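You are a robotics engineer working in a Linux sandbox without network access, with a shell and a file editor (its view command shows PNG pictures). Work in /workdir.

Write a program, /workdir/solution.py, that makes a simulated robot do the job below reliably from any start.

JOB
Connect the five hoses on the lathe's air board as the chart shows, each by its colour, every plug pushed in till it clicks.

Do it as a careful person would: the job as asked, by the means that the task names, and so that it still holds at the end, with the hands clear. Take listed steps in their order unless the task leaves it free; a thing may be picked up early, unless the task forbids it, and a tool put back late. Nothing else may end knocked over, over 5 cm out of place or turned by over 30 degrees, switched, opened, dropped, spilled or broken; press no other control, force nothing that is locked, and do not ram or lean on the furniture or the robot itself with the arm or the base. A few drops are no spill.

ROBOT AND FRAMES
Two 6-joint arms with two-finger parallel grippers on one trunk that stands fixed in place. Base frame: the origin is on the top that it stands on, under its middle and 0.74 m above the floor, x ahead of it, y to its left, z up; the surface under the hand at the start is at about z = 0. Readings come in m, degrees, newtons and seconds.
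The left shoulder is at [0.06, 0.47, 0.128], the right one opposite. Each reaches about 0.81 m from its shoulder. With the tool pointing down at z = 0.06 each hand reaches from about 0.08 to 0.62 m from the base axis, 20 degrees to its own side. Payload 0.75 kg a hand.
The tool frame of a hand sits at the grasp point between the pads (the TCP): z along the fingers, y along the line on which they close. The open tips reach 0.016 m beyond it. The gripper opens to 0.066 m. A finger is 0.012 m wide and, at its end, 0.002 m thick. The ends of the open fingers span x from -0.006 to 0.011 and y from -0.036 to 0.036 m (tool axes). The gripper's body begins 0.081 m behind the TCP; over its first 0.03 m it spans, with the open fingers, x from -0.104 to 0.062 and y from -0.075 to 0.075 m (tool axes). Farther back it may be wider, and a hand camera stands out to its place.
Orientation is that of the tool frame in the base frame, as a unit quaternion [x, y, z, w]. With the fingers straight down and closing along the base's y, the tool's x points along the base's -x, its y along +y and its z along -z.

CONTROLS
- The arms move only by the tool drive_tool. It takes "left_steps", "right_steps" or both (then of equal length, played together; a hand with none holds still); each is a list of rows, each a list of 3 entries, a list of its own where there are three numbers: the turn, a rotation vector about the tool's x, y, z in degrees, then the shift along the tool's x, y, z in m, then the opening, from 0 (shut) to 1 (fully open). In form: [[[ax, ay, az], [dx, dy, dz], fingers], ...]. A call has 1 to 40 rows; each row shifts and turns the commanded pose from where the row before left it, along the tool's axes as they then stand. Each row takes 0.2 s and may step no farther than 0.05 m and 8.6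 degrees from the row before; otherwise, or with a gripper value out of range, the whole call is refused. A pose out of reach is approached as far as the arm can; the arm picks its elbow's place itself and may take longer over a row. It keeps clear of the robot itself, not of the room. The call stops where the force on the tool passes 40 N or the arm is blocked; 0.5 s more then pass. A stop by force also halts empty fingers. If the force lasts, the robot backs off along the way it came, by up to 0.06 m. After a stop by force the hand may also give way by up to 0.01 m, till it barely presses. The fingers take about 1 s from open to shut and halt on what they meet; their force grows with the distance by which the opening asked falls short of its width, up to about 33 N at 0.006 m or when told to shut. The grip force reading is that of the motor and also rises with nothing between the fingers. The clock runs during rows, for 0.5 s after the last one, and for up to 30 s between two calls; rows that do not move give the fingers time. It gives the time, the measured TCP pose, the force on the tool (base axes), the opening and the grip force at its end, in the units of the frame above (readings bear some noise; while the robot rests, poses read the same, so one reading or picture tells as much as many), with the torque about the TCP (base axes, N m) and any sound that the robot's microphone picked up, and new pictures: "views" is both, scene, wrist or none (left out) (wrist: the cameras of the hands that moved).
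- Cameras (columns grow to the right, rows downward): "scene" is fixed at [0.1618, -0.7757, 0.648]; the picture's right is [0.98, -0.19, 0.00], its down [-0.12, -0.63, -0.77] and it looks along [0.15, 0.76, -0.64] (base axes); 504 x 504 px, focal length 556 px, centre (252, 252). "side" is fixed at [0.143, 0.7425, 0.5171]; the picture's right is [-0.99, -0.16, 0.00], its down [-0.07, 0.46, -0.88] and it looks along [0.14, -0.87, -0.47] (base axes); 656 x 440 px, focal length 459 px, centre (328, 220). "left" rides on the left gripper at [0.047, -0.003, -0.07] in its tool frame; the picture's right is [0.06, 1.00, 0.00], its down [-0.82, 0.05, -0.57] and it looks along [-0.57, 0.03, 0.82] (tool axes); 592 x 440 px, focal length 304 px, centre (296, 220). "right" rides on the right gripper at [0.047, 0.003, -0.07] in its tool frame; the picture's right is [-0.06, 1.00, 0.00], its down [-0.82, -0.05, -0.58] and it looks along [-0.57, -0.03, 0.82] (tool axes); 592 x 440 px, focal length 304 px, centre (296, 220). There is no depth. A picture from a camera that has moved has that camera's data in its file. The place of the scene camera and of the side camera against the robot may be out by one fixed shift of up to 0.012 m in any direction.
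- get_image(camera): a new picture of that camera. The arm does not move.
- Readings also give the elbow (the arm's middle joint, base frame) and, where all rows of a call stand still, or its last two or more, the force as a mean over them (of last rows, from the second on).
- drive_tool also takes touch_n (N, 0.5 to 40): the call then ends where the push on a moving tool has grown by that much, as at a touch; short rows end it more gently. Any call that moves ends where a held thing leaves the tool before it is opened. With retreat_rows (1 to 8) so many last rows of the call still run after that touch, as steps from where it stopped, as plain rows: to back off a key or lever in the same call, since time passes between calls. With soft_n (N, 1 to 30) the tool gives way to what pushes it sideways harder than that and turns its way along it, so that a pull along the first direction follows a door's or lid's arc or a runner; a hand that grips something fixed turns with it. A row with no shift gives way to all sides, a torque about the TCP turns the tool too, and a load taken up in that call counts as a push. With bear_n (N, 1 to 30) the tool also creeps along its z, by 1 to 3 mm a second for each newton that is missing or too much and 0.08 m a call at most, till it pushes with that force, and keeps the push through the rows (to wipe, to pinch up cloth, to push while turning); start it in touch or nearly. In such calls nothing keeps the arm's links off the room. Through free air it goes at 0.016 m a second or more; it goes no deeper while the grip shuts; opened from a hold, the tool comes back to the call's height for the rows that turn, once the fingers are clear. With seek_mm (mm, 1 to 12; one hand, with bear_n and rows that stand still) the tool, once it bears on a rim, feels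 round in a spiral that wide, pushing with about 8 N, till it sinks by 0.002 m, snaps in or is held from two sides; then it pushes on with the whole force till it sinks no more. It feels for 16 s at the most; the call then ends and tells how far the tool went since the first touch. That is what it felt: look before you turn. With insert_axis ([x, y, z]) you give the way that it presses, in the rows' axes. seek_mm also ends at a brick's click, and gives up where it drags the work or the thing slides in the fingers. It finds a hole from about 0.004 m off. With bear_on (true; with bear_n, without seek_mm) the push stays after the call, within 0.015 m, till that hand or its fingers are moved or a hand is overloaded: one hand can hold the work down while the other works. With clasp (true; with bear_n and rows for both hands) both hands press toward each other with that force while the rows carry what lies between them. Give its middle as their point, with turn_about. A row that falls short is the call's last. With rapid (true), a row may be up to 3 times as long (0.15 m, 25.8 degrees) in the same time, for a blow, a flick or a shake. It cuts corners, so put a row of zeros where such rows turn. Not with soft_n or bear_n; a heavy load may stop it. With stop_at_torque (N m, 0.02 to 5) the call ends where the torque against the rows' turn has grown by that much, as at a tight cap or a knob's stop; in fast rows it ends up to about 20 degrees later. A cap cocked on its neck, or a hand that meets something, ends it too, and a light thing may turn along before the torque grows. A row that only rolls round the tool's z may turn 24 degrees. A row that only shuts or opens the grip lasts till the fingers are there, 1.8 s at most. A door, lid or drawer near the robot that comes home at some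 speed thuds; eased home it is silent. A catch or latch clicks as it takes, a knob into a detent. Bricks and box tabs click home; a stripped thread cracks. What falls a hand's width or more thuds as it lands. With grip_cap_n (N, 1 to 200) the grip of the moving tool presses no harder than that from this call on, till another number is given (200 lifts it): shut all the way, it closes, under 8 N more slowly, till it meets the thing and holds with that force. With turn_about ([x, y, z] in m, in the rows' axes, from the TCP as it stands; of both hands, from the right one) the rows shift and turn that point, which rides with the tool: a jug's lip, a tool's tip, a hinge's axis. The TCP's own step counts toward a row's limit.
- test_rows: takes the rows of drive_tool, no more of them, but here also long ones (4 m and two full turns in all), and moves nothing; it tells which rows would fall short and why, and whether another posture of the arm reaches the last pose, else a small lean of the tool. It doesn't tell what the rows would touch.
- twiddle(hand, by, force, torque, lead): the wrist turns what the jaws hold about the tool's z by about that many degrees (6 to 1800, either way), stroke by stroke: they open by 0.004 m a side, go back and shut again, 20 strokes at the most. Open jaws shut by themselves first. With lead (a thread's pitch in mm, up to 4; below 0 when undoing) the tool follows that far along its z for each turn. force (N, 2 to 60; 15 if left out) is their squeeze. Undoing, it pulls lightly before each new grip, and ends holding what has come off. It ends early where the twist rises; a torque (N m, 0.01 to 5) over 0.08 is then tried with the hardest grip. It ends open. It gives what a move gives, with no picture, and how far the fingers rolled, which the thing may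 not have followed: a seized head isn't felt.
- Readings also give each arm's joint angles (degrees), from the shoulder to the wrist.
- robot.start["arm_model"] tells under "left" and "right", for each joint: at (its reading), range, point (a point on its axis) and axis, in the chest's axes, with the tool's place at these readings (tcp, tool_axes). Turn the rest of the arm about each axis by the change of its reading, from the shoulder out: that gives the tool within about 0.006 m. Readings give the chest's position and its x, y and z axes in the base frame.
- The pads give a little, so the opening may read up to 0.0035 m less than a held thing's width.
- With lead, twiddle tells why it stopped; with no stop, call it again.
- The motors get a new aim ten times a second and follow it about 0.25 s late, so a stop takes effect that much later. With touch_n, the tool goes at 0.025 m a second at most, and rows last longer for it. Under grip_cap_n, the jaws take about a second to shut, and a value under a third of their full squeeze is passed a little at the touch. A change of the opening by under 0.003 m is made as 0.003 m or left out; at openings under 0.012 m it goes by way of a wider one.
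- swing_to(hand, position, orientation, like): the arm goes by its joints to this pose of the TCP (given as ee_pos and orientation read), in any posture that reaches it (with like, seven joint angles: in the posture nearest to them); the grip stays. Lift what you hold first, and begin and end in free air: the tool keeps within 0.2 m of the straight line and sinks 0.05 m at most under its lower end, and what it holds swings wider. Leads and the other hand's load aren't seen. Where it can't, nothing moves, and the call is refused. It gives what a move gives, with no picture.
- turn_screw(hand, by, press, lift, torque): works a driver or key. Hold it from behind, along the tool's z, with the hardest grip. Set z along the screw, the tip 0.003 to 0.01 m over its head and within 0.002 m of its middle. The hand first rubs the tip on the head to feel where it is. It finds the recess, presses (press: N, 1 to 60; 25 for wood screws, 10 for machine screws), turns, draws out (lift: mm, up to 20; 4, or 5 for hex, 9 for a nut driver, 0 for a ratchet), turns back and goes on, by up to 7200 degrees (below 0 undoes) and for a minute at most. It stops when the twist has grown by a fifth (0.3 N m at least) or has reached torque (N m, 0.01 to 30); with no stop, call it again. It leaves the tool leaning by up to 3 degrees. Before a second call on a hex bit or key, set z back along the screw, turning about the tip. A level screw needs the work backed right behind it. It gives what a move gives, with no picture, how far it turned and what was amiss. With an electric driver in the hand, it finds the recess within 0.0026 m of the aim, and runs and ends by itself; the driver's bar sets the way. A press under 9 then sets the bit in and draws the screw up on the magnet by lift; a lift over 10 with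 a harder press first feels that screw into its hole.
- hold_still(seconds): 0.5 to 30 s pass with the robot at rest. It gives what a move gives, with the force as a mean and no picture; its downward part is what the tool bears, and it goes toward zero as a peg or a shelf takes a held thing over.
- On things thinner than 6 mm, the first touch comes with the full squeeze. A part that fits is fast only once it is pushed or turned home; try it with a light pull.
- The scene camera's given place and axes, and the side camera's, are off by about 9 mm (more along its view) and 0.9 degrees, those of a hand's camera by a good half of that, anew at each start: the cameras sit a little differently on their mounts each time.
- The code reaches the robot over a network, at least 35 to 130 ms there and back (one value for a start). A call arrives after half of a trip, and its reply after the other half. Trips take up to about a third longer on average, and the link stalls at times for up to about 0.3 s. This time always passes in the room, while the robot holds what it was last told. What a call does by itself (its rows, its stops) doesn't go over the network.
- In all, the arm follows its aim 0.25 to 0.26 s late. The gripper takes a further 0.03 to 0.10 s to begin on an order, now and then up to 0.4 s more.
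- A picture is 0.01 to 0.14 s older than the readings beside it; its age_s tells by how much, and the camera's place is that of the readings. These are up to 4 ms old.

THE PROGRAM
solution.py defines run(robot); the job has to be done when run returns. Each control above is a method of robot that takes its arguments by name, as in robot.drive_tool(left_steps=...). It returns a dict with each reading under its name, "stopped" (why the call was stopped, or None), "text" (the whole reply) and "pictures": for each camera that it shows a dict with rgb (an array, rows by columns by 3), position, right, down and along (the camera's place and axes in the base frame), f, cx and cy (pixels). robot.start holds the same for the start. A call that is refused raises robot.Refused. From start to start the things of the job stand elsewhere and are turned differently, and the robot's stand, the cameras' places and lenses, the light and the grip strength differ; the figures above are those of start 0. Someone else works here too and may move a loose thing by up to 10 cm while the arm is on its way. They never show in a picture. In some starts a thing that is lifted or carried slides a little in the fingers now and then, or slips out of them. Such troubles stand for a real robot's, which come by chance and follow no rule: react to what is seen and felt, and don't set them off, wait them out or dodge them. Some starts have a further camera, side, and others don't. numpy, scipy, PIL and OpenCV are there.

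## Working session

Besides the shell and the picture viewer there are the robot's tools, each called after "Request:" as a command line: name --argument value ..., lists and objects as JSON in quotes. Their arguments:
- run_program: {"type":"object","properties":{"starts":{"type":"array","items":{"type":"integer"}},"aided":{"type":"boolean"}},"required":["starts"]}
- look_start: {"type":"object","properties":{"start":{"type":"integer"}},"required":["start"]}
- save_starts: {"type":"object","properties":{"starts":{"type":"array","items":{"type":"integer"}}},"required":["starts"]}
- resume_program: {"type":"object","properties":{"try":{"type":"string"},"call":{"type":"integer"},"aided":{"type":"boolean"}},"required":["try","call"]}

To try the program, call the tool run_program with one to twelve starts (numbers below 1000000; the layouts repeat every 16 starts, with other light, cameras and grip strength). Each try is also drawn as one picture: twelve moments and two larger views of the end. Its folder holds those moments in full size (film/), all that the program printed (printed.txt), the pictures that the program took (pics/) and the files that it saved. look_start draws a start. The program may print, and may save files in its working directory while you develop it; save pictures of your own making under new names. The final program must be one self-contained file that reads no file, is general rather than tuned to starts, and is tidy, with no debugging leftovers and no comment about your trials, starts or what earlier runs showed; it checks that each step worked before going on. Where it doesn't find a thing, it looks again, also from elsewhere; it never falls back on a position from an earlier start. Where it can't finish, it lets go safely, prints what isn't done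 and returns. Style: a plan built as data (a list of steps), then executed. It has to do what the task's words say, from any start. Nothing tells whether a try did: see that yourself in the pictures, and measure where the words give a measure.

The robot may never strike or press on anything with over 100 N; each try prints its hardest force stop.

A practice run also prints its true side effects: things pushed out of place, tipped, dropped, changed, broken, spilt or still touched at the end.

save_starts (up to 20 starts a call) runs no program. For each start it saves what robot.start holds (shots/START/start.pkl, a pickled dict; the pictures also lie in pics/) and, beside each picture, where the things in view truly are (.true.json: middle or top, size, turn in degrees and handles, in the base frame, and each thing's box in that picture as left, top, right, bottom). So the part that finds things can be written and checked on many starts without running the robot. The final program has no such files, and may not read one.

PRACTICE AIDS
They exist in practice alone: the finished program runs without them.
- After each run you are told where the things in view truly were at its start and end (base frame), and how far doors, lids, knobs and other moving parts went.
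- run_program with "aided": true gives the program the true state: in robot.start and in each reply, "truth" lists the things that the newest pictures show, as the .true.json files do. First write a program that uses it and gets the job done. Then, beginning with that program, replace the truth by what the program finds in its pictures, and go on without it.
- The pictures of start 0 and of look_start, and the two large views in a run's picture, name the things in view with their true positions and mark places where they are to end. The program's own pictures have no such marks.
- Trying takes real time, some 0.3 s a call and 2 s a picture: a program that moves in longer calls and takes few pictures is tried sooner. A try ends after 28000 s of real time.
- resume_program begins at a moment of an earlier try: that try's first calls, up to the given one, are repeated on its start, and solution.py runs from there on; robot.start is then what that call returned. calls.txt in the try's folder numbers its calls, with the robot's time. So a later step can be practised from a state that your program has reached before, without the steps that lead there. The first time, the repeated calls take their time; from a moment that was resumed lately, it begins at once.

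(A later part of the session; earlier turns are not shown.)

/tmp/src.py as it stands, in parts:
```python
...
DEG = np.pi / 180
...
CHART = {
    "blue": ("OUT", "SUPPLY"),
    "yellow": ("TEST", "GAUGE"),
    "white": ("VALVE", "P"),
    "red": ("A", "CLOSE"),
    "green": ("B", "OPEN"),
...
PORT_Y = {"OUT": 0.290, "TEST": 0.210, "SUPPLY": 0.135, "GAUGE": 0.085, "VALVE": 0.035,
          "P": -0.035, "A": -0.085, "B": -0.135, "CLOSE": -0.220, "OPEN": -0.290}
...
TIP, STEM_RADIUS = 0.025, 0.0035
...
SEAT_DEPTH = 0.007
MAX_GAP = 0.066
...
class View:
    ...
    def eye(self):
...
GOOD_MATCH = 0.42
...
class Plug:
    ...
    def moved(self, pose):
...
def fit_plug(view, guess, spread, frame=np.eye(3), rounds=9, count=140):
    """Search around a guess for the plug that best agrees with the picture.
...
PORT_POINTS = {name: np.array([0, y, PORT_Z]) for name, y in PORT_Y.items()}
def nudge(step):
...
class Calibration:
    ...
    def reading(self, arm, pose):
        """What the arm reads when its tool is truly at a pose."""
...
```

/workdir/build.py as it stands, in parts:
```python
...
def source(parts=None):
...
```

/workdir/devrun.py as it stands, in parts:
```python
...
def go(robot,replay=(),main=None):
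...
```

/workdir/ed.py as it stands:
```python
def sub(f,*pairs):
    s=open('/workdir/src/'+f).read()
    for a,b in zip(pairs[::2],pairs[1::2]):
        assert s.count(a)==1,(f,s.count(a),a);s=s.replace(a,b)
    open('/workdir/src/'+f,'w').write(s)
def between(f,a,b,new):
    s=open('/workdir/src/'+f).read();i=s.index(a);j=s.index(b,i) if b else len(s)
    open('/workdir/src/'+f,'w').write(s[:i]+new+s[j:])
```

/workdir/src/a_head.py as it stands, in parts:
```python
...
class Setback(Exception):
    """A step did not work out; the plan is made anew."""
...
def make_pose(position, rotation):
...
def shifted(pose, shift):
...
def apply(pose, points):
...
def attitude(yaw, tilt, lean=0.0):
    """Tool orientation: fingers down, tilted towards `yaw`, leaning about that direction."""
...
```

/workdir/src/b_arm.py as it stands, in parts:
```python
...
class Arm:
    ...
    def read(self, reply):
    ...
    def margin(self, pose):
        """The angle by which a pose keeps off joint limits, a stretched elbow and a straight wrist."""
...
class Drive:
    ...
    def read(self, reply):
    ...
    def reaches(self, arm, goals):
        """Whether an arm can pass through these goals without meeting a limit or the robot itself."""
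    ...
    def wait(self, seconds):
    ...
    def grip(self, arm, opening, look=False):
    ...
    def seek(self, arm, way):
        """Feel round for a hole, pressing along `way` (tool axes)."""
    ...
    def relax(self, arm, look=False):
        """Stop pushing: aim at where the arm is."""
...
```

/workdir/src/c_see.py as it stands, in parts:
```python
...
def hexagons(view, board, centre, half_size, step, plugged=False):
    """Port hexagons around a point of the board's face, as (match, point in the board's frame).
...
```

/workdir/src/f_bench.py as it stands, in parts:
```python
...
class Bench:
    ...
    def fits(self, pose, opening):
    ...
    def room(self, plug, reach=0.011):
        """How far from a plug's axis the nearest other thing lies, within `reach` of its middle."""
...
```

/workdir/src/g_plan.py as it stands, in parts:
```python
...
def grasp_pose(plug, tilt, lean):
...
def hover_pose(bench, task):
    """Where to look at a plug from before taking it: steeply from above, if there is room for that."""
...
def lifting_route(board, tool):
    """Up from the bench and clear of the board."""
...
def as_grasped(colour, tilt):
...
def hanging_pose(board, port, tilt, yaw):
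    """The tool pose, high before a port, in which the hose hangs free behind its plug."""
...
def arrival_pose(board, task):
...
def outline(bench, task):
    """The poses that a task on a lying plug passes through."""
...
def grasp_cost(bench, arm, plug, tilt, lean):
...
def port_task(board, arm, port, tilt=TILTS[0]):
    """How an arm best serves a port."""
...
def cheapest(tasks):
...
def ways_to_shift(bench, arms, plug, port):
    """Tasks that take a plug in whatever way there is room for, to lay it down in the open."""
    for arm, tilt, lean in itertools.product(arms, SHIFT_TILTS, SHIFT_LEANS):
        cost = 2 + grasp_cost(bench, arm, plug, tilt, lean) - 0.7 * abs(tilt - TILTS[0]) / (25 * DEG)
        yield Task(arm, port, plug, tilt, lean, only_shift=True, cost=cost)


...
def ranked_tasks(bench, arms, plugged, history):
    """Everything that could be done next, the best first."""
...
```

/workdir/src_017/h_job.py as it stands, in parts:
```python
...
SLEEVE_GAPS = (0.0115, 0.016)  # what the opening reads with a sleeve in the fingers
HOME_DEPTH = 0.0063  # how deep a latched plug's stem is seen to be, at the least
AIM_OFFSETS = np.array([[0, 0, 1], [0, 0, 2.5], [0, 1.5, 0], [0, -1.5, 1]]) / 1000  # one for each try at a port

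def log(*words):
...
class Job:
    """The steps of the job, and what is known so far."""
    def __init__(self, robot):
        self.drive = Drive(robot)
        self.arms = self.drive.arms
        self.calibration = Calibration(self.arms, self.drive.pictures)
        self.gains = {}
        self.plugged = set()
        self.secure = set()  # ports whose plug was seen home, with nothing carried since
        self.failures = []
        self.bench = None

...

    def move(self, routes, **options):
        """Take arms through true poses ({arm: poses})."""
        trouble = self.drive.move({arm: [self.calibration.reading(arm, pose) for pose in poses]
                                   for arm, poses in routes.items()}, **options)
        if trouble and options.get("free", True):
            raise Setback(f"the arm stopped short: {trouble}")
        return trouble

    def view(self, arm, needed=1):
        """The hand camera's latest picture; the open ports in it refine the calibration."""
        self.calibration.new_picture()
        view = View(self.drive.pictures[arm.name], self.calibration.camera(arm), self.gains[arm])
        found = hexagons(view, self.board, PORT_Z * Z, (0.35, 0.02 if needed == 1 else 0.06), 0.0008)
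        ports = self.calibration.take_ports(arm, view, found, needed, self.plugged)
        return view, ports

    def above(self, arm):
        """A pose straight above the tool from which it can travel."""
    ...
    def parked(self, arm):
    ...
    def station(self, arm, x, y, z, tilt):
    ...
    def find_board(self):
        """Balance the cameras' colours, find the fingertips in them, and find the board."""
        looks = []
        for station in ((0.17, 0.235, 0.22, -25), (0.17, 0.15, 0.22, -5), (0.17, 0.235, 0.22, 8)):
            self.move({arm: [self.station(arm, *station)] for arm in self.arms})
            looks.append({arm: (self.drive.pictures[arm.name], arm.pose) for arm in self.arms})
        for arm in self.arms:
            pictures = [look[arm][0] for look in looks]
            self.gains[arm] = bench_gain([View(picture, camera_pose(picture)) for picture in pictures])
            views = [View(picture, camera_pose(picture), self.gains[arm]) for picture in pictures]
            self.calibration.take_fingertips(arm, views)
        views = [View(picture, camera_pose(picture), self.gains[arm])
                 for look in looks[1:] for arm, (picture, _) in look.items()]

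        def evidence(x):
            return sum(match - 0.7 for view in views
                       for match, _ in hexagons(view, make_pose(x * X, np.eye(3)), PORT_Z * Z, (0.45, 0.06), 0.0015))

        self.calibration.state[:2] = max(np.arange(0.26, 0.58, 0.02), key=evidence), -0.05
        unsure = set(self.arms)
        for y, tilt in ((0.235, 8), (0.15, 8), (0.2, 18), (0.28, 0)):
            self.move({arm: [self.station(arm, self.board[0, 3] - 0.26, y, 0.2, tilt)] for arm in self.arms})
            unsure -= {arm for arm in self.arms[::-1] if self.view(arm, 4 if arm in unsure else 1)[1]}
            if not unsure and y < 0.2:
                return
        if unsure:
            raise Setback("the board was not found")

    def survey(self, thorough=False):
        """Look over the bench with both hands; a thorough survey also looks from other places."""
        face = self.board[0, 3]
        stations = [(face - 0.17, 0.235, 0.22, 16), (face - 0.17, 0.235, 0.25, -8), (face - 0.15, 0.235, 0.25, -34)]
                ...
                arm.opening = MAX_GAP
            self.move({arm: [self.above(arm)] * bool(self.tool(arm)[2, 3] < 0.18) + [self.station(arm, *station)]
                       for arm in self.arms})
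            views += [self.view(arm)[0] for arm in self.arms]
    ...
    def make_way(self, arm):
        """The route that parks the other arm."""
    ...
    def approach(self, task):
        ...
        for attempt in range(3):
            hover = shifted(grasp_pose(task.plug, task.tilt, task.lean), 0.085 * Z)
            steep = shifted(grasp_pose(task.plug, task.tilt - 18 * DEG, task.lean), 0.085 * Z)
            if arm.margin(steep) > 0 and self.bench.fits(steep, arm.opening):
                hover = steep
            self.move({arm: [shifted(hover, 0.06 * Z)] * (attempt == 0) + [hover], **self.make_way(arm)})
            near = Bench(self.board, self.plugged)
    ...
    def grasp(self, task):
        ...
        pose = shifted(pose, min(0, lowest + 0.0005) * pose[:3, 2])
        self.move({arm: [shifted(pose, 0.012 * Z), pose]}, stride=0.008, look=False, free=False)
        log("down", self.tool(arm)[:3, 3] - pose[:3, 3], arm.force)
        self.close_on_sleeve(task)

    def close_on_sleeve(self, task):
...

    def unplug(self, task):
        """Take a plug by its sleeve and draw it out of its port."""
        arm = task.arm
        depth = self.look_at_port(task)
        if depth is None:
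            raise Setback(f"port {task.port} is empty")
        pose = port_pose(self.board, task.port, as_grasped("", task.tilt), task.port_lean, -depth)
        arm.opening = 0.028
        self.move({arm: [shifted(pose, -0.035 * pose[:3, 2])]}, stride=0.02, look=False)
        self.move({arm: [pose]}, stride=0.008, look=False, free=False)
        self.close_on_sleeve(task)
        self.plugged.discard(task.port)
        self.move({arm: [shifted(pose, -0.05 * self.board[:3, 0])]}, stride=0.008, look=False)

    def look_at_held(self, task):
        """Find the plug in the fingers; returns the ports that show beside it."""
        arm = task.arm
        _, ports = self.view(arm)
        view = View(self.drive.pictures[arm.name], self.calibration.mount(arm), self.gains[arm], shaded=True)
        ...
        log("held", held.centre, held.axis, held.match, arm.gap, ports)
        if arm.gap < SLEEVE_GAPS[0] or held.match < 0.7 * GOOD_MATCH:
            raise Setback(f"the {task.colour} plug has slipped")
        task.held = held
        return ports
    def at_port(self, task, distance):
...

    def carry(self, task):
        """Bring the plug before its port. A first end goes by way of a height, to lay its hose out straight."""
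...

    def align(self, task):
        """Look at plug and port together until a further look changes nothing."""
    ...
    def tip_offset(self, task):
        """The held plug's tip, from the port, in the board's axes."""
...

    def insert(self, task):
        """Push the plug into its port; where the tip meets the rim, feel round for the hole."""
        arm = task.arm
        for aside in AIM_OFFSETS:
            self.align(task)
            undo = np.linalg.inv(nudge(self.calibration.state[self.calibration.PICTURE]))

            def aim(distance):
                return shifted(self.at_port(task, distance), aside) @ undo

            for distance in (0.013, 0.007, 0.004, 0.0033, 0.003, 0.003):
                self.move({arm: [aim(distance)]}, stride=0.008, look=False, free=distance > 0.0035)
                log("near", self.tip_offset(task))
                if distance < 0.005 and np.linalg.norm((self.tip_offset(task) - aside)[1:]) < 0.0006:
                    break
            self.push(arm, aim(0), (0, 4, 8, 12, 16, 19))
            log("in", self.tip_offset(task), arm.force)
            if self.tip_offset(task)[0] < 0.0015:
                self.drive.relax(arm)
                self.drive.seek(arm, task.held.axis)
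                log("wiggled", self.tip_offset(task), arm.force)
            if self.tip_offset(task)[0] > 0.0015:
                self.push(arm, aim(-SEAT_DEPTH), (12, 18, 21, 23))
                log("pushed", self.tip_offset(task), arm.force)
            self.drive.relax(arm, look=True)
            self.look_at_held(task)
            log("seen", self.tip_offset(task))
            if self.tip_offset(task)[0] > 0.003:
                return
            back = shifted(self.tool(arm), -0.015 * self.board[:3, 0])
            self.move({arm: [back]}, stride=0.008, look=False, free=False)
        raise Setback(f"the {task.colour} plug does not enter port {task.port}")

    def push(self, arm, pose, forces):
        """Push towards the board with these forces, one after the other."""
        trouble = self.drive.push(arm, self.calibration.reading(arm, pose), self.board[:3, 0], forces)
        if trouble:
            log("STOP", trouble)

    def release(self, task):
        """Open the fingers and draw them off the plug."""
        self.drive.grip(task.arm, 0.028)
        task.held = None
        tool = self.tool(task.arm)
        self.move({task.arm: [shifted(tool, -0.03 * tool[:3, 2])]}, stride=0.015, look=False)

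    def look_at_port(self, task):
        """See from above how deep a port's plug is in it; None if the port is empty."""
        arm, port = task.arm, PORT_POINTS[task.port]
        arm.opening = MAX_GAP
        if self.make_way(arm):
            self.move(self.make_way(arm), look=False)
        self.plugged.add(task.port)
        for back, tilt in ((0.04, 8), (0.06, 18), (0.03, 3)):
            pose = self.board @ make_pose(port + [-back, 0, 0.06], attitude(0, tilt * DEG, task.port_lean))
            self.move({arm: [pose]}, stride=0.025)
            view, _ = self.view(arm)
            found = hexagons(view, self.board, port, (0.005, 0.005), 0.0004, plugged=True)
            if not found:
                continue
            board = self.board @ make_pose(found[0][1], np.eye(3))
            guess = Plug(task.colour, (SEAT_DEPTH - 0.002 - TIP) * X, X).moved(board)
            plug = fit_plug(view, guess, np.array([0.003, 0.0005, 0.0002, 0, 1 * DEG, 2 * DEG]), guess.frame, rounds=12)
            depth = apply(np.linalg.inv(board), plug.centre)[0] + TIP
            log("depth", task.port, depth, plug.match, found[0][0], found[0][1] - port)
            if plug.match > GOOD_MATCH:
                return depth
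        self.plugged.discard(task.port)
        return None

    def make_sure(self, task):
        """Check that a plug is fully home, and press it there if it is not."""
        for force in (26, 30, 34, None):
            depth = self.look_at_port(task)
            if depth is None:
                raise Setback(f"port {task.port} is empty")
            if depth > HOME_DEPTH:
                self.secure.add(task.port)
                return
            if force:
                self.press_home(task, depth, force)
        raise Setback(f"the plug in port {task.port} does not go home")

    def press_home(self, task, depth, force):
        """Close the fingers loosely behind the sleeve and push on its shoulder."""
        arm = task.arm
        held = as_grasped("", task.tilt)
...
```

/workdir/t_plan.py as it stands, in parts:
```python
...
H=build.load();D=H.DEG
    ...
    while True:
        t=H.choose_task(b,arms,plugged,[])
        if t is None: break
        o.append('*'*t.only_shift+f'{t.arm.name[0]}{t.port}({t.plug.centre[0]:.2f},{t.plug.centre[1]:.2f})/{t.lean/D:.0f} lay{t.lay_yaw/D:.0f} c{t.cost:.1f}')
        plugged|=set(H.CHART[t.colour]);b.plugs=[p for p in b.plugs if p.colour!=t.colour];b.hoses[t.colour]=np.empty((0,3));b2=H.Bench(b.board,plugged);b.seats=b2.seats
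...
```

```bash
cd /workdir && cat > /tmp/e3.py <<'E'
import sys;sys.path.insert(0,'/workdir')
from ed import sub,between
sub('g_plan.py','cost = 2 + grasp_cost(bench, arm, plug, tilt, lean)','cost = 3 + grasp_cost(bench, arm, plug, tilt, lean)')
f='h_job.py'
sub(f,
'''HOME_DEPTH = 0.0063  # how deep a latched plug's stem is seen to be, at the least
''','''HOME_DEPTH = 0.0104  # how deep a latched plug's stem is seen to be, at the least
FORCE_LIMIT = 35  # newtons as read, the joints' friction included
ROCKING = 5 * np.array([Y, Z, -Y, -Z, 0 * Z])  # small forces across a push, which keep a stem from jamming
''',
'''        self.secure = set()  # ports whose plug was seen home, with nothing carried since
        self.failures = []
''','''        self.clicked = set()  # ports whose plug was heard to click
        self.secure = set()  # ports whose plug was seen home, with nothing carried since
        self.history = []  # the tasks that have been begun
''')
between(f,'    def move(self, routes','    def view(self','''    def try_move(self, routes, **options):
        """Take arms through true poses ({arm: poses}); returns why they stopped short, if they did."""
        return self.drive.move({arm: [self.calibration.reading(arm, pose) for pose in poses]
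                                for arm, poses in routes.items()}, **options)

    def move(self, routes, **options):
        trouble = self.try_move(routes, **options)
        if trouble:
            raise Setback(f"the arm stopped short: {trouble}")

    def creep(self, arm, pose):
        """Go slowly to a pose at which the tool may touch something."""
        self.try_move({arm: [pose]}, stride=0.008, look=False, free=False)

''')
sub(f,
'''            self.move({arm: [self.station(arm, *station)] for arm in self.arms})''','''            self.try_move({arm: [self.station(arm, *station)] for arm in self.arms})''',
'''            self.move({arm: [self.station(arm, self.board[0, 3] - 0.26, y, 0.2, tilt)] for arm in self.arms})''',
'''            self.try_move({arm: [self.station(arm, self.board[0, 3] - 0.26, y, 0.2, tilt)] for arm in self.arms})''',
'''            self.move({arm: [self.above(arm)] * bool(self.tool(arm)[2, 3] < 0.18) + [self.station(arm, *station)]
                       for arm in self.arms})''','''            self.try_move({arm: [self.above(arm)] * bool(self.tool(arm)[2, 3] < 0.18) + [self.station(arm, *station)]
                           for arm in self.arms})''',
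'''            hover = shifted(grasp_pose(task.plug, task.tilt, task.lean), 0.085 * Z)
            steep = shifted(grasp_pose(task.plug, task.tilt - 18 * DEG, task.lean), 0.085 * Z)
            if arm.margin(steep) > 0 and self.bench.fits(steep, arm.opening):
                hover = steep
''','''            hover = hover_pose(self.bench, task)
''',
'''        self.move({arm: [shifted(pose, 0.012 * Z), pose]}, stride=0.008, look=False, free=False)
        log("down", self.tool(arm)[:3, 3] - pose[:3, 3], arm.force)
''','''        self.move({arm: [shifted(pose, 0.012 * Z)]}, stride=0.008, look=False)
        goal = pose
        for _ in range(3):
            self.creep(arm, goal)
            miss = (pose - self.tool(arm))[:3, 3]
            log("down", -miss, arm.force)
            if miss[2] > -0.003 or arm.force[2] > 13:
                break
            goal = shifted(goal, miss)
''')
between(f,'    def unplug(self','    def look_at_held','''    def unplug(self, task):
        """Take a plug by its sleeve and work it out of its port."""
        arm = task.arm
        depth = self.look_at_port(task)
        task.held = as_grasped(task.colour, task.tilt)
        arm.opening = 0.028
        pose = self.at_port(task, -depth)
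        self.move({arm: [shifted(pose, -0.035 * pose[:3, 2])]}, stride=0.02, look=False)
        self.creep(arm, pose)
        self.close_on_sleeve(task)
        self.clicked.discard(task.port)
        self.urge(arm, self.at_port(task, 0.009 - depth), -1)
        self.move({arm: [self.at_port(task, 0.04)]}, stride=0.008, look=False)
        self.plugged.discard(task.port)

''')
between(f,'    def carry(self','    def align','''    def lift(self, task):
        """Lift the plug and draw it clear of the board."""
        self.secure.clear()
        self.move({task.arm: lifting_route(self.board, self.tool(task.arm))}, stride=0.03, look=False)
        self.check_grip(task)

    def hang(self, task):
        """Hold the plug high till the hose hangs still, so that it will lie straight behind it."""
        self.move({task.arm: [hanging_pose(self.board, task.port, task.tilt, task.lay_yaw)]}, stride=0.025, look=False)
        self.drive.wait(2)
        self.check_grip(task)

    def carry(self, task):
        """Bring the plug before its port."""
        self.move({task.arm: [arrival_pose(self.board, task)]}, stride=0.03)
        self.look_at_held(task)

''')
sub(f,'''    def look_at_held(self, task):
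        """Find the plug in the fingers; returns the ports that show beside it."""
        arm = task.arm
''','''    def check_grip(self, task):
        if task.arm.gap < SLEEVE_GAPS[0]:
            raise Setback(f"the {task.colour} plug has slipped out of the fingers")

    def look_at_held(self, task):
        """Find the plug in the fingers; returns the ports that show beside it."""
        arm = task.arm
        self.check_grip(task)
''',
'''        if arm.gap < SLEEVE_GAPS[0] or held.match < 0.7 * GOOD_MATCH:
            raise Setback(f"the {task.colour} plug has slipped")
''','''        if held.match < 0.7 * GOOD_MATCH:
            raise Setback(f"the {task.colour} plug is not seen in the fingers")
''')
between(f,'    def insert(self','    def release','''    def insert(self, task):
        """Set the plug into its port, feeling round for the hole if it meets the rim, and push it home."""
        arm = task.arm
        self.drive.clicked = False
        for aside in AIM_OFFSETS:
            self.align(task)
            undo = np.linalg.inv(nudge(self.calibration.state[self.calibration.PICTURE]))

            def aim(distance):
                return shifted(self.at_port(task, distance), aside) @ undo

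            for distance in (0.013, 0.007, 0.004, 0.0033, 0.003, 0.003):
                self.try_move({arm: [aim(distance)]}, stride=0.008, look=False, free=distance > 0.0035)
                log("near", self.tip_offset(task))
                if distance < 0.005 and np.linalg.norm((self.tip_offset(task) - aside)[1:]) < 0.0006:
                    break
            self.push(arm, aim(0), 1, np.outer((0, 4, 8, 12, 16, 16), X))
            log("in", self.tip_offset(task), arm.force)
            if self.tip_offset(task)[0] < 0.003:
                self.drive.relax(arm)
                self.drive.seek(arm, task.held.axis)
                log("wiggled", self.tip_offset(task), arm.force)
            if self.tip_offset(task)[0] > 0.0015:
                self.urge(arm, aim(-SEAT_DEPTH - 0.003), 1)
            if self.drive.clicked:
                return
            self.drive.relax(arm, look=True)
            self.look_at_held(task)
            log("seen", self.tip_offset(task))
            if self.tip_offset(task)[0] > 0.003:
                return
            self.creep(arm, shifted(self.tool(arm), -0.015 * self.board[:3, 0]))
        raise Setback(f"the {task.colour} plug does not enter port {task.port}")

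    def push(self, arm, pose, way, forces):
        """Exert forces (in the board's axes) on the way into a port (1) or out of it (-1)."""
        axes = self.board[:3, :3]
        return self.drive.push(arm, self.calibration.reading(arm, pose), way * axes[:, 0], forces @ axes.T)

    def urge(self, arm, pose, way):
        """Work the tool towards a pose, harder and harder and rocking a little, till it is there or a plug clicks."""
        self.drive.clicked, force = False, -4
        for _ in range(12):
            stopped = self.push(arm, pose, way, way * force * X + ROCKING)
            beyond = way * (self.tool(arm) - pose)[:3, 3] @ self.board[:3, 0]
            log("urge", float(force), arm.force, beyond, arm.gap, self.drive.clicked, "STOP" * bool(stopped))
            if stopped or self.drive.clicked or beyond > 0:
                break
            force += min(4, FORCE_LIMIT - np.linalg.norm(arm.force))
        self.drive.relax(arm)

''')
sub(f,'''        self.drive.grip(task.arm, 0.028)
        task.held = None
''','''        self.drive.grip(task.arm, 0.028)
''')
between(f,'    def look_at_port',None,'''    def look_at_port(self, task):
        """See from above how deep a port's plug is in it."""
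        arm, port = task.arm, PORT_POINTS[task.port]
        arm.opening = MAX_GAP
        if self.make_way(arm):
            self.try_move(self.make_way(arm), look=False)
        self.plugged.add(task.port)
        for back, tilt in ((0.04, 8), (0.06, 18), (0.03, 3)):
            pose = self.board @ make_pose(port + [-back, 0, 0.06], attitude(0, tilt * DEG, task.port_lean))
            self.try_move({arm: [pose]}, stride=0.025)
            view, _ = self.view(arm)
            found = hexagons(view, self.board, port, (0.004, 0.004), 0.0004, plugged=True)
            board = self.board @ make_pose(found[0][1] if found else port, np.eye(3))
            guess = Plug(task.colour, (0.009 - TIP) * X, X).moved(board)
            plug = fit_plug(view, guess, np.array([0.003, 0.0005, 0.0002, 0, 1 * DEG, 2 * DEG]), guess.frame, rounds=12)
            depth = apply(np.linalg.inv(board), plug.centre)[0] + TIP
            log("depth", task.port, depth, plug.match, [(m, p - port) for m, p in found[:1]])
            if plug.match > 0.8 * GOOD_MATCH:
                return depth
        self.plugged.discard(task.port)
        self.clicked.discard(task.port)
        raise Setback(f"port {task.port} is empty")

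    def make_sure(self, task):
        """Check that a plug is home, and press it there if not.

        It counts as home if it was heard to click and is seen to be right in,
        or if it shows one of these signs and has stood up to two more presses.
        """
        for presses in range(5):
            if self.drive.clicked:
                self.clicked.add(task.port)
                self.drive.clicked = False
            depth = self.look_at_port(task)
            signs = (task.port in self.clicked) + int(depth > HOME_DEPTH)
            if signs == 2 or signs == 1 and presses >= 2:
                self.secure.add(task.port)
                return
            if presses < 4:
                self.press_home(task, depth)
        raise Setback(f"the plug in port {task.port} does not go home")

    def press_home(self, task, depth):
        """Close the fingers loosely behind the sleeve and push on its shoulder."""
        arm = task.arm
        task.held = as_grasped(task.colour, task.tilt)
        task.held.centre += 0.019 * task.held.axis - 0.004 * Z
        behind = self.at_port(task, 0.003 - depth)
        arm.opening = 0.026
        self.move({arm: [shifted(behind, -0.03 * behind[:3, 2])]}, stride=0.02, look=False)
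        self.creep(arm, behind)
        self.drive.grip(arm, 0.0095)
        log("shoulder")
        self.urge(arm, self.at_port(task, -SEAT_DEPTH - 0.005), 1)
        self.release(task)

    def let_go(self, task):
        """Lay down whatever the hand holds, unless that is in a port, and lift the hand clear."""
        arm = task.arm
        tool = self.tool(arm)
        x, _, z = apply(np.linalg.inv(self.board), tool[:3, 3])
        if arm.opening == 0 and arm.gap > 0.003 and z > 0.035 and (x < -0.04 or z > 0.08):
            over = shifted(tool, min(0, -0.15 - x) * X)
            self.try_move({arm: [over, shifted(over, (0.024 - z) * Z)]}, stride=0.02, look=False, free=False)
        self.drive.grip(arm, max(arm.opening, 0.028))
        tool = self.tool(arm)
        self.try_move({arm: [shifted(tool, max(0.02, 0.1 - tool[2, 3]) * Z)]}, stride=0.02, look=False, free=False)

    def withdraw(self):
        """Take both hands up and out of the way."""
        self.try_move({arm: [self.above(arm), self.parked(arm)] for arm in self.arms}, look=False, free=False)

    def can_do(self, task):
        poses = outline(self.bench, task) if task.plug else []
        fine = not poses or self.drive.reaches(task.arm, [self.calibration.reading(task.arm, pose) for pose in poses])
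        if not fine:
            log("rejected", task.arm.name, task.port, task.plug.centre, task.tilt / DEG, task.lean / DEG)
        return fine

    def next_task(self):
        """The best thing to do next with the hoses as they lie; None if no plug can be taken."""
        for thorough in (False, True):
            self.survey(thorough)
            tasks = ranked_tasks(self.bench, self.arms, self.plugged, self.history)
            log("bench", [(p.colour, p.centre, round(p.yaw / DEG), p.match, self.bench.room(p)) for p in self.bench.plugs])
            task = next(filter(self.can_do, tasks[:80]), None)
            if task and task.plug:
                break
        if task:
            self.history.append(task)
            log("task", task.arm.name, task.port, task.plug.centre if task.plug else np.zeros(3), task.tilt / DEG, task.lean / DEG, task.port_lean / DEG, task.cost, None if task.lay_yaw is None else task.lay_yaw / DEG, 'shift' * task.only_shift)
        return task

    def task_at(self, port):
        return cheapest(port_task(self.board, arm, port) for arm in self.arms)


# ---------------------------------------------------------------- the plan

TAKE = [Job.approach, Job.grasp]
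PLUG_IN = [Job.carry, Job.insert, Job.release, Job.make_sure]
PLANS = {
    "first end": TAKE + [Job.lift, Job.hang] + PLUG_IN,
    "second end": TAKE + [Job.lift] + PLUG_IN,
    "shift": TAKE + [Job.set_aside],
    "lay anew": [Job.unplug, Job.lift, Job.hang] + PLUG_IN,
    "plug anew": [Job.unplug] + PLUG_IN,
    "inspect": [Job.make_sure],
}
AT_THE_PORT = (Job.unplug, Job.insert, Job.release)
MAX_ROUNDS = 36


def plan_for(task):
    if task.plug is None:
        return "lay anew"
    return "shift" if task.only_shift else "second end" if task.lay_yaw is None else "first end"


def failing_step(job, task, steps):
    """Do steps one after the other, up to the first that fails."""
    for step in steps:
        try:
            step(job, task)
        except Setback as setback:
            log("SETBACK", setback)
            return step
    return None


def carry_out(job, task, plan):
    """Do a plan; after a setback, let go and see what state the port is in. Returns whether all went well."""
    failed = failing_step(job, task, PLANS[plan])
    if failed:
        failing_step(job, task, [Job.let_go] + [Job.look_at_port] * (failed in AT_THE_PORT))
    return not failed


def connect_all(job):
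    fruitless = 0
    for _ in range(MAX_ROUNDS):
        task = job.next_task() if len(job.plugged) < len(PORT_Y) else None
        if task:
            carry_out(job, task, plan_for(task))
            continue
        for port in PORT_Y:
            if port in job.plugged - job.secure:
                log("verify", port, 0)
                if not carry_out(job, job.task_at(port), "inspect") and port in job.plugged:
                    carry_out(job, job.task_at(port), "plug anew")
        fruitless += 1
        if len(job.secure) == len(PORT_Y) or fruitless > 3:
            return


def run(robot):
    job = Job(robot)
    try:
        job.find_board()
        connect_all(job)
    except (Setback, robot.Refused) as reason:
        print("Stopped:", reason)
    job.withdraw()
    log("left", PORT_Y.keys() - job.secure)
    for colour, ports in CHART.items():
        if not job.secure.issuperset(ports):
            print(f"Not done: the {colour} hose from {ports[0]} to {ports[1]}.")
''')
E
python3 /tmp/e3.py && cat > rep.py <<'E'
"""summary of runs: python3 rep.py 015"""
import sys,glob,re,os,numpy as np
def vec(l,k=0): return np.array(list(map(float,re.findall(r'\(([^)]*)\)',l)[k].split())))
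for d in sorted(x for a in sys.argv[1:] for x in glob.glob(f'/workdir/runs/{a}*')):
    if not os.path.exists(d+'/o.txt'): continue
    T=[l for l in open(d+'/o.txt').read().split('\n') if len(l.split())>1];o=[];ver=False;n=0
    for l,nx in zip(T,T[1:]+['0 end']):
        w=l.split()
        if w[1]=='task': ver=False;o.append(f'|{w[0]}:'+'*'*('shift' in l)+'U'*('(0.0 0.0 0.0)' in l)+f'{w[2][0]}{w[3]}'+(f'/{float(w[8]):.0f}' if float(w[8]) else '')+' ')
        elif w[1]=='wiggled': o.append('w')
        elif w[1]=='rejected': o.append('r')
        elif w[1]=='shoulder': o.append(' sh')
        elif w[1]=='urge':
            n+=1
            if nx.split()[1]!='urge': o.append(f"{n}{'C' if 'True' in l else 'x'}{'STOP' if 'STOP' in l else ''}");n=0
        elif w[1]=='depth': o.append(' %.1f'%(float(w[3])*1000)+'?'*(float(w[4])<.42))
        elif w[1]=='SETBACK': o.append(' !'+' '.join(w[2:])[:75]+' ')
        elif w[1]=='verify': o.append((f'|{w[0]}:V' if not ver else ''));ver=True
        elif w[1] in('left',): o.append('|'+l[:70]+' ')
        elif not w[0].isdigit(): o.append('\n'+l)
    print(d.split('/')[-1],''.join(o))
E
cat > exp7.py <<'E'
import numpy as np
def main(H,R):
    old=H.Job.urge;rock=H.ROCKING.copy();n=[0]
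    def urge(s,arm,pose,way):
        n[0]+=1;k=(0,1,1,0)[n[0]%4] if arm.opening==0 else 1
        H.ROCKING=rock*k;H.log('rock',k);old(s,arm,pose,way)
    H.Job.urge=urge;H.run(R)
E
cat > solution.py <<'E'
import sys;sys.path.insert(0,'/workdir')
import devrun,exp7
def run(robot): devrun.go(robot,(),exp7.main)
E
sed -i 's/t=H.choose_task(b,arms,plugged,\[\])/t=next(iter(H.ranked_tasks(b,arms,plugged,[])),None)/; s/lay{t.lay_yaw\/D:.0f}/lay{(t.lay_yaw or 0)\/D:.0f}/' t_plan.py; python3 -m pyflakes <(python3 -c "import build;print(build.source())") 2>&1 | head; time python3 t_plan.py
```

```text
python3.13: No module named pyflakes
2 rCLOSE(0.20,-0.02)/0 lay-15 c-3.3 | rP(0.29,0.09)/-28 lay15 c-1.0 | lTEST(0.23,0.32)/0 lay-7 c0.8 | lOUT(0.04,0.30)/-10 lay7 c3.6 | rOPEN(0.24,-0.11)/-10 lay-22 c3.8 20s
7 rCLOSE(0.36,-0.45)/10 lay-15 c-0.3 | lOUT(0.32,0.40)/0 lay7 c0.3 | lTEST(0.40,0.38)/0 lay0 c-0.4 | rP(0.31,-0.01)/0 lay7 c0.8 | rOPEN(0.27,-0.44)/0 lay-22 c0.7 22s
8 rP(0.29,-0.24)/0 lay7 c-3.6 | lTEST(0.39,0.33)/-20 lay0 c0.6 | rOPEN(0.29,-0.13)/0 lay-22 c-0.2 | lOUT(0.23,0.02)/0 lay7 c2.2 | rCLOSE(0.21,-0.06)/0 lay-15 c2.3 21s
10 *rP(0.39,-0.27)/28 lay0 c1.1 | lTEST(0.20,0.24)/0 lay0 c3.2 | rCLOSE(0.22,-0.00)/0 lay-15 c3.3 | lOUT(0.15,0.25)/0 lay7 c3.4 | rOPEN(0.19,-0.42)/-10 lay-22 c3.6 20s
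13 rP(0.34,-0.15)/0 lay7 c-2.8 | lOUT(0.34,0.38)/0 lay7 c1.3 | rCLOSE(0.21,-0.38)/0 lay-15 c1.9 | lTEST(0.29,0.29)/0 lay0 c3.2 | *rOPEN(0.40,-0.40)/20 lay0 c4.0 21s
14 rP(0.36,0.13)/-20 lay7 c-2.0 | rOPEN(0.34,-0.45)/0 lay-22 c0.6 | *lTEST(0.41,0.31)/0 lay0 c2.4 | rCLOSE(0.24,-0.10)/0 lay-15 c2.3 | lOUT(0.18,-0.10)/0 lay7 c2.7 22s
15 rCLOSE(0.34,-0.33)/10 lay-15 c-3.8 | lVALVE(0.34,0.17)/0 lay-15 c-3.1 | rOPEN(0.33,-0.41)/0 lay-22 c0.4 | lTEST(0.21,0.29)/0 lay0 c2.2 | lOUT(0.13,-0.10)/0 lay7 c2.2 23sTraceback (most recent call last):
  File "<string>", line 1, in <module>
    import build;print(build.source())
                 ~~~~~^^^^^^^^^^^^^^^^
BrokenPipeError: [Errno 32] Broken pipe

real	2m30.071s
user	2m27.195s
sys	0m0.198s
```

```bash
cd /workdir && python3 - <<'E'
from ed import sub
sub('h_job.py','''        self.drive.clicked, force = False, -4
        for _ in range(12):
            stopped''','''        force = -4
        for _ in range(12):
            if self.drive.clicked:
                break
            stopped''','            if stopped or self.drive.clicked or beyond > 0:','            if stopped or beyond > 0:',
'''        self.clicked.discard(task.port)
        self.urge(''','''        self.clicked.discard(task.port)
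        self.drive.clicked = False
        self.urge(''')
E
cat > lint.py <<'E'
"""poor man's lint: undefined globals, unused top-level names, long lines"""
import ast,build,builtins,re,sys
s=open(sys.argv[1]).read() if sys.argv[1:] else build.source();t=ast.parse(s)
st={n.id for n in ast.walk(t) if isinstance(n,ast.Name) and not isinstance(n.ctx,ast.Load)}|{n.name for n in ast.walk(t) if isinstance(n,(ast.FunctionDef,ast.ClassDef,ast.ExceptHandler))}|{n.arg for n in ast.walk(t) if isinstance(n,ast.arg)}|{(a.asname or a.name) for n in ast.walk(t) if isinstance(n,(ast.Import,ast.ImportFrom)) for a in n.names}
ld={n.id for n in ast.walk(t) if isinstance(n,ast.Name) and isinstance(n.ctx,ast.Load)};at={n.attr for n in ast.walk(t) if isinstance(n,ast.Attribute) and isinstance(n.ctx,ast.Load)}
print('undefined',ld-st-set(dir(builtins)));print('unused',st-ld-at-{None,'_','run'})
print('attrs never set',{a for a in re.findall(r'self\.(\w+)',s) if a not in st and not re.search(rf'self\.{a}\b[\w., ]*=',s)})
print('long',[i+1 for i,l in enumerate(s.split('\n')) if len(l)>120 and 'log(' not in l])
E
python3 lint.py
```

```text
undefined set()
unused {'TAIL', '__init__', 'words'}
attrs never set set()
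long []
```

Request:
run_program --starts '[2,14,9]' --aided true

```text
start 2: the program ran to its end; ended at 774 s after 391 calls; force stops 0; side effects: none; picture: runs/022_start2/film.png
truly, at the start (base frame, m): blue hose middle [0.063, 0.131, 0.004]; blue hose plug middle [0.045, 0.301, 0.007], turned -121.0 degrees; blue hose plug middle [0.081, -0.039, 0.007], turned -108.0 degrees; yellow hose middle [0.239, 0.151, 0.004]; yellow hose plug middle [0.228, 0.321, 0.007], turned -116.0 degrees; yellow hose plug middle [0.251, -0.02, 0.007], turned -120.0 degrees; white hose middle [0.272, -0.077, 0.004]; white hose plug middle [0.289, 0.093, 0.007], turned -134.0 degrees; white hose plug middle [0.254, -0.247, 0.007], turned -132.0 degrees; red hose middle [0.198, -0.186, 0.004]; red hose plug middle [0.201, -0.016, 0.007], turned -132.0 degrees; red hose plug middle [0.203, -0.357, 0.007], turned -161.0 degrees; green hose middle [0.204, -0.279, 0.007]; green hose plug middle [0.245, -0.114, 0.008], turned 68.0 degrees; green hose plug middle [0.185, -0.449, 0.007], turned -116.0 degrees; hose chart middle [0.544, -0.06, 0.193], turned -90.0 degrees
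truly, at the end (base frame, m): blue hose middle [0.234, 0.155, 0.039]; blue hose plug middle [0.319, 0.23, 0.046], turned -107.0 degrees; blue hose plug middle [0.32, 0.075, 0.046], turned -92.0 degrees; yellow hose middle [0.232, 0.09, 0.036]; yellow hose plug middle [0.32, 0.15, 0.046], turned 98.0 degrees; yellow hose plug middle [0.32, 0.025, 0.046], turned 114.0 degrees; white hose middle [0.229, -0.055, 0.038]; white hose plug middle [0.32, -0.095, 0.046], turned -89.0 degrees; white hose plug middle [0.32, -0.025, 0.046], turned -91.0 degrees; red hose middle [0.233, -0.209, 0.037]; red hose plug middle [0.32, -0.28, 0.046], turned -99.0 degrees; red hose plug middle [0.32, -0.145, 0.046], turned -90.0 degrees; green hose middle [0.234, -0.275, 0.043]; green hose plug middle [0.319, -0.35, 0.046], turned -90.0 degrees; green hose plug middle [0.32, -0.195, 0.046], turned -91.0 degrees; g clamp middle [0.55, 0.4, 0.013], turned -105.0 degrees

start 14: the program ran to its end; ended at 963 s after 447 calls; force stops 6, the hardest at 40 N; side effects: none; picture: runs/022_start14/film.png
truly, at the start (base frame, m): blue hose middle [0.127, 0.06, 0.004]; blue hose plug middle [0.069, 0.221, 0.007], turned -107.0 degrees; blue hose plug middle [0.184, -0.101, 0.007], turned -95.0 degrees; yellow hose middle [0.397, 0.142, 0.005]; yellow hose plug middle [0.407, 0.312, 0.007], turned 174.0 degrees; yellow hose plug middle [0.396, -0.029, 0.007], turned 2.0 degrees; white hose middle [0.376, -0.039, 0.004]; white hose plug middle [0.364, 0.131, 0.007], turned -125.0 degrees; white hose plug middle [0.391, -0.209, 0.007], turned -74.0 degrees; red hose middle [0.243, -0.274, 0.004]; red hose plug middle [0.242, -0.103, 0.007], turned -129.0 degrees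; red hose plug middle [0.244, -0.445, 0.007], turned -119.0 degrees; green hose middle [0.375, -0.279, 0.01]; green hose plug middle [0.42, -0.115, 0.008], turned -14.0 degrees; green hose plug middle [0.335, -0.445, 0.007], turned 166.0 degrees; hose chart middle [0.644, -0.06, 0.193], turned -90.0 degrees
truly, at the end (base frame, m): blue hose middle [0.334, 0.156, 0.04]; blue hose plug middle [0.42, 0.075, 0.046], turned -75.0 degrees; blue hose plug middle [0.418, 0.23, 0.046], turned -90.0 degrees; yellow hose middle [0.332, 0.091, 0.036]; yellow hose plug middle [0.42, 0.15, 0.046], turned 98.0 degrees; yellow hose plug middle [0.42, 0.025, 0.046], turned -87.0 degrees; white hose middle [0.329, -0.056, 0.036]; white hose plug middle [0.42, -0.095, 0.046], turned -92.0 degrees; white hose plug middle [0.42, -0.025, 0.046], turned 90.0 degrees; red hose middle [0.332, -0.21, 0.04]; red hose plug middle [0.42, -0.28, 0.046], turned 86.0 degrees; red hose plug middle [0.42, -0.145, 0.046], turned 76.0 degrees; green hose middle [0.335, -0.271, 0.037]; green hose plug middle [0.42, -0.195, 0.046], turned -90.0 degrees; green hose plug middle [0.42, -0.35, 0.046], turned -90.0 degrees; black filter knob middle [0.1, 0.71, 0.159], turned -90.0 degrees

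start 9: the program ran to its end; ended at 701 s after 350 calls; force stops 1, the hardest at 40 N; side effects: none; picture: runs/022_start9/film.png
truly, at the start (base frame, m): blue hose middle [0.22, 0.229, 0.004]; blue hose plug middle [0.267, 0.393, 0.007], turned -143.0 degrees; blue hose plug middle [0.173, 0.064, 0.007], turned -130.0 degrees; yellow hose middle [0.306, 0.183, 0.004]; yellow hose plug middle [0.367, 0.343, 0.007], turned -143.0 degrees; yellow hose plug middle [0.244, 0.024, 0.007], turned -142.0 degrees; white hose middle [0.312, -0.072, 0.005]; white hose plug middle [0.354, 0.093, 0.008], turned -4.0 degrees; white hose plug middle [0.278, -0.24, 0.008], turned 160.0 degrees; red hose middle [0.19, -0.271, 0.004]; red hose plug middle [0.195, -0.1, 0.007], turned -130.0 degrees; red hose plug middle [0.185, -0.442, 0.007], turned -120.0 degrees; green hose middle [0.248, -0.223, 0.004]; green hose plug middle [0.256, -0.052, 0.007], turned -131.0 degrees; green hose plug middle [0.241, -0.394, 0.007], turned -123.0 degrees; hose chart middle [0.594, -0.06, 0.193], turned -90.0 degrees
truly, at the end (base frame, m): blue hose middle [0.284, 0.154, 0.038]; blue hose plug middle [0.37, 0.075, 0.046], turned 140.0 degrees; blue hose plug middle [0.369, 0.23, 0.046], turned -13.0 degrees; yellow hose middle [0.282, 0.091, 0.035]; yellow hose plug middle [0.37, 0.025, 0.046], turned 87.0 degrees; yellow hose plug middle [0.37, 0.15, 0.046], turned 23.0 degrees; white hose middle [0.278, -0.061, 0.044]; white hose plug middle [0.37, -0.025, 0.046], turned -93.0 degrees; white hose plug middle [0.37, -0.095, 0.046], turned -90.0 degrees; red hose middle [0.282, -0.209, 0.04]; red hose plug middle [0.37, -0.28, 0.046], turned 104.0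 degrees; red hose plug middle [0.369, -0.145, 0.046], turned -166.0 degrees; green hose middle [0.284, -0.269, 0.036]; green hose plug middle [0.369, -0.195, 0.046], turned 111.0 degrees; green hose plug middle [0.37, -0.35, 0.046], turned 37.0 degrees; run capacitor middle [0.4, -0.735, 0.044], turned -90.0 degrees
```

```bash
cd /workdir; python3 rep.py 022
```

```text
022_start14 |9:rOPEN w10C 11.6|43:rB/20 w12x !the green plug sits badly in the fingers  8.2? 10.8? 6.8? !port B is empty |82:rB w1C 12.3|108:rP/-10 10C 13.1|149:rVALVE 12xSTOP 7.2 sh10CSTOP 12.0|201:*lTEST |213:lTEST w1C 13.1|239:lGAUGE w12xww12x 7.9 sh11CSTOP 13.3|327:lOUT w1C 11.0|353:lSUPPLY 7C 12.5|384:rCLOSE w 13.5|408:rA w8C 13.4|435:V 10.9 12.1 12.5 13.4 12.4 12.4 12.5 11.6 11.8|447 left [] 
022_start2 |9:rCLOSE 12x 8.0 sh9C 12.8|60:rA 6C 13.0|89:rP/-28 7C 10.7|122:rVALVE 7C 10.5?|149:lTEST 7C 9.9 sh12x 11.9|197:lGAUGE 11C 13.1|228:lOUT/-10 w12x 8.3 sh4C 11.1|281:lSUPPLY 8C 11.9|310:rOPEN w 11.9|335:rB 12x 8.4 sh7C 12.3|379:V 11.3 11.2 12.1 13.0 11.6 12.4 13.2 13.3 11.8|391 left [] 
022_start9 |9:rP 8xSTOP 9.0 sh7C 12.5|55:rVALVE 8C 11.8|84:rOPEN 7C 11.5|115:rB w7C 11.9|147:lTEST w12x 4.9 sh8C 13.5|202:lGAUGE 8C 13.0|233:lOUT w1C 11.9|258:lSUPPLY 7C 12.1|286:rCLOSE w6C 13.7|316:rA 6C 13.5|338:V 11.8 13.3 12.0 12.7 11.9 12.1 11.8 13.5 11.9|350 left [] 
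```

```bash
cd /workdir && cat > st2.py <<'E'
import sys,glob,re,numpy as np
def vec(l,k=0): return np.array(list(map(float,re.findall(r'\(([^)]*)\)',l)[k].split())))
for d in sorted(x for a in sys.argv[1:] for x in glob.glob(f'/workdir/runs/{a}*')):
    o=''
    for l in open(d+'/o.txt').read().split('\n'):
        w=l.split()
        if len(w)<2: continue
        f=lambda v:','.join('%.1f'%x for x in v)
        if w[1]=='task': o+=f'\n{w[0]} {w[2][0]}{w[3]}'
        elif w[1]=='held': ax=vec(l,1)
        elif w[1]=='in': o+=f' in({f(vec(l))})'
        elif w[1]=='wiggled': o+=f' W({f(vec(l))})'
        elif w[1]=='rock': o+=' R'+w[2]
        elif w[1]=='shoulder': o+='\n      SH'
        elif w[1]=='urge': o+=' %.0f/%.1f'%(np.linalg.norm(vec(l)),float(w[6])*1000+15)+'C'*('True' in l)+'S'*('STOP' in l)
    print(d[14:],o)
E
python3 st2.py 022
```

```text
022_start14 
9 rOPEN in(-3.2,-0.2,0.6) W(2.0,-0.0,4.0) R1 26/8.6 26/8.8 26/9.0 33/9.8 31/10.6 37/10.9 27/11.2 28/11.6 27/14.4 32/15.9C
43 rB in(-2.3,0.1,0.9) W(5.9,1.4,1.7) R1 10/6.2 13/6.2 16/6.1 21/6.1 20/6.2 23/6.6 30/7.7 33/9.4 36/10.5 29/11.9 33/12.9 29/14.9
82 rB in(2.8,-0.4,2.1) W(9.3,0.4,-0.5) R0 21/17.3C
108 rP in(3.7,-0.3,1.7) R0 26/6.9 27/7.0 31/7.2 25/7.5 29/8.3 36/9.7 37/10.0 27/10.1 26/12.1 33/13.7C
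149 rVALVE in(3.8,0.2,1.8) R1 21/5.7 27/5.8 33/6.2 35/6.5 35/6.6 33/6.6 39/6.7 30/6.7 37/6.7 23/6.7 24/6.8 1/7.0S
      SH R1 15/7.0 24/7.2 16/7.2 20/7.2 24/7.2 36/7.2 27/7.3 25/7.4 29/7.4 2/13.4CS
201 lTEST
213 lTEST in(2.1,0.1,1.8) W(10.1,-0.4,0.7) R0 15/12.8C
239 lGAUGE in(3.0,-0.4,1.3) W(5.7,-0.6,1.0) R0 11/5.4 15/5.3 13/5.3 16/5.3 25/5.4 22/6.8 21/7.3 17/7.3 20/7.6 34/8.3 32/8.4 26/8.4 in(-0.3,-0.3,4.1) W(-0.0,-7.8,7.0) in(0.0,2.1,-0.1) W(4.5,-0.0,1.4) R1 18/4.9 29/6.6 10/7.6 16/8.1 21/8.5 38/8.7 17/8.6 28/8.8 21/9.0 31/9.3 36/9.3 29/9.3
      SH R1 13/8.4 14/8.6 18/8.7 21/8.8 20/8.9 22/8.9 29/9.0 35/9.1 30/9.2 27/9.6 6/13.3CS
327 lOUT in(2.4,-0.5,1.8) W(9.6,-0.8,-0.0) R0 21/10.8C
353 lSUPPLY in(3.6,-0.2,1.3) R0 30/6.3 28/6.7 29/7.1 30/7.5 25/8.1 31/8.6 30/12.4C
384 rCLOSE in(2.3,0.2,2.2) W(11.1,0.5,0.1) R1
408 rA in(2.5,0.2,2.0) W(8.6,1.1,-1.5) R1 12/9.0 15/9.0 16/9.0 20/9.1 26/9.1 27/9.1 29/9.5 29/13.4C
022_start2 
9 rCLOSE in(3.3,0.3,1.7) R1 25/7.0 24/7.1 26/7.1 30/7.3 36/7.5 35/7.9 29/8.0 38/8.2 30/8.3 38/8.4 30/8.5 36/8.8
      SH R1 15/8.4 17/8.5 22/8.6 26/8.7 30/8.7 34/8.8 33/8.9 36/9.0 28/12.7C
60 rA in(5.6,0.4,1.4) R0 23/6.4 24/6.5 22/7.4 27/7.8 29/8.5 25/12.1C
89 rP in(4.9,0.2,1.0) R0 19/7.0 16/7.4 20/8.0 18/8.6 26/9.1 24/9.7 24/13.2C
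122 rVALVE in(6.3,0.1,0.8) R1 20/6.9 22/7.0 22/7.2 22/7.7 23/8.6 25/9.3 27/13.3C
149 lTEST in(4.9,-0.4,1.8) R1 22/6.0 22/6.1 22/6.5 20/6.9 29/7.3 29/8.1 28/11.7C
      SH R1 9/11.5 15/11.7 18/11.8 20/11.9 20/12.0 26/11.9 30/12.0 35/12.3 33/12.4 32/12.4 37/12.6 35/12.5
197 lGAUGE in(4.7,0.0,2.1) R0 19/5.3 21/5.4 22/5.5 21/5.9 27/6.2 29/6.5 30/7.5 37/7.7 36/8.1 34/8.3 31/12.1C
228 lOUT in(3.0,-0.8,1.1) W(8.7,-1.0,-1.6) R1 37/9.3 34/9.3 32/9.4 37/9.5 38/9.6 35/9.7 31/9.7 37/9.8 35/10.0 35/10.0 33/10.1 34/10.3
      SH R1 20/8.3 22/8.5 23/8.8 21/10.7C
281 lSUPPLY in(4.9,-0.1,1.3) R0 21/5.7 19/5.8 17/6.1 21/6.4 29/7.2 33/7.7 30/8.2 30/12.0C
310 rOPEN in(3.0,-0.0,2.0) W(11.1,0.0,0.7) R0
335 rB in(4.9,0.1,1.7) R1 21/6.3 23/6.4 24/6.5 29/6.6 34/7.2 30/7.3 35/7.5 33/7.7 34/8.2 38/8.4 30/8.5 34/8.7
      SH R1 17/8.8 16/8.7 21/8.8 24/8.9 28/9.0 29/9.1 28/13.2C
022_start9 
9 rP in(5.4,-0.1,1.6) R1 24/6.6 14/7.0 21/7.3 24/7.8 29/8.1 26/9.5 32/10.5 4/10.4S
      SH R1 17/9.6 15/9.8 11/10.0 21/10.0 23/10.1 26/10.1 31/13.5C
55 rVALVE in(3.8,-0.3,1.3) R0 26/6.3 28/6.4 21/6.5 18/7.0 33/7.7 29/8.0 27/9.0 28/13.2C
84 rOPEN in(3.5,0.2,2.3) R0 22/8.0 25/8.1 28/8.2 29/8.4 28/8.8 34/9.4 24/13.4C
115 rB in(2.9,0.4,1.6) W(8.8,1.0,-0.5) R1 17/9.4 16/9.4 21/9.4 21/9.5 26/9.6 23/10.7 27/12.1C
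147 lTEST in(1.8,1.7,1.6) W(8.2,-0.4,0.2) R1 19/8.3 16/8.3 22/8.3 22/8.4 27/8.4 26/8.5 35/8.6 29/8.7 35/9.3 29/9.6 35/10.5 31/11.2
      SH R1 11/7.6 15/7.7 22/7.7 23/7.8 28/7.9 27/8.0 29/10.7 29/14.8C
202 lGAUGE in(6.9,-0.3,0.7) R0 22/7.3 26/7.4 22/7.6 19/8.0 30/8.6 25/9.6 27/10.1 34/14.0C
233 lOUT in(2.4,0.1,1.3) W(10.5,0.0,-0.8) R1 17/14.5C
258 lSUPPLY in(4.6,0.5,1.7) R1 18/6.7 22/6.8 19/7.2 25/7.3 29/8.2 31/8.8 27/13.1C
286 rCLOSE in(2.6,0.3,2.3) W(10.2,0.4,0.4) R0 17/10.4 18/10.4 20/11.0 25/11.5 24/12.6 24/14.3C
316 rA in(3.8,-0.1,1.3) R0 20/6.5 22/6.9 24/7.3 26/7.8 29/8.6 23/12.4C
```

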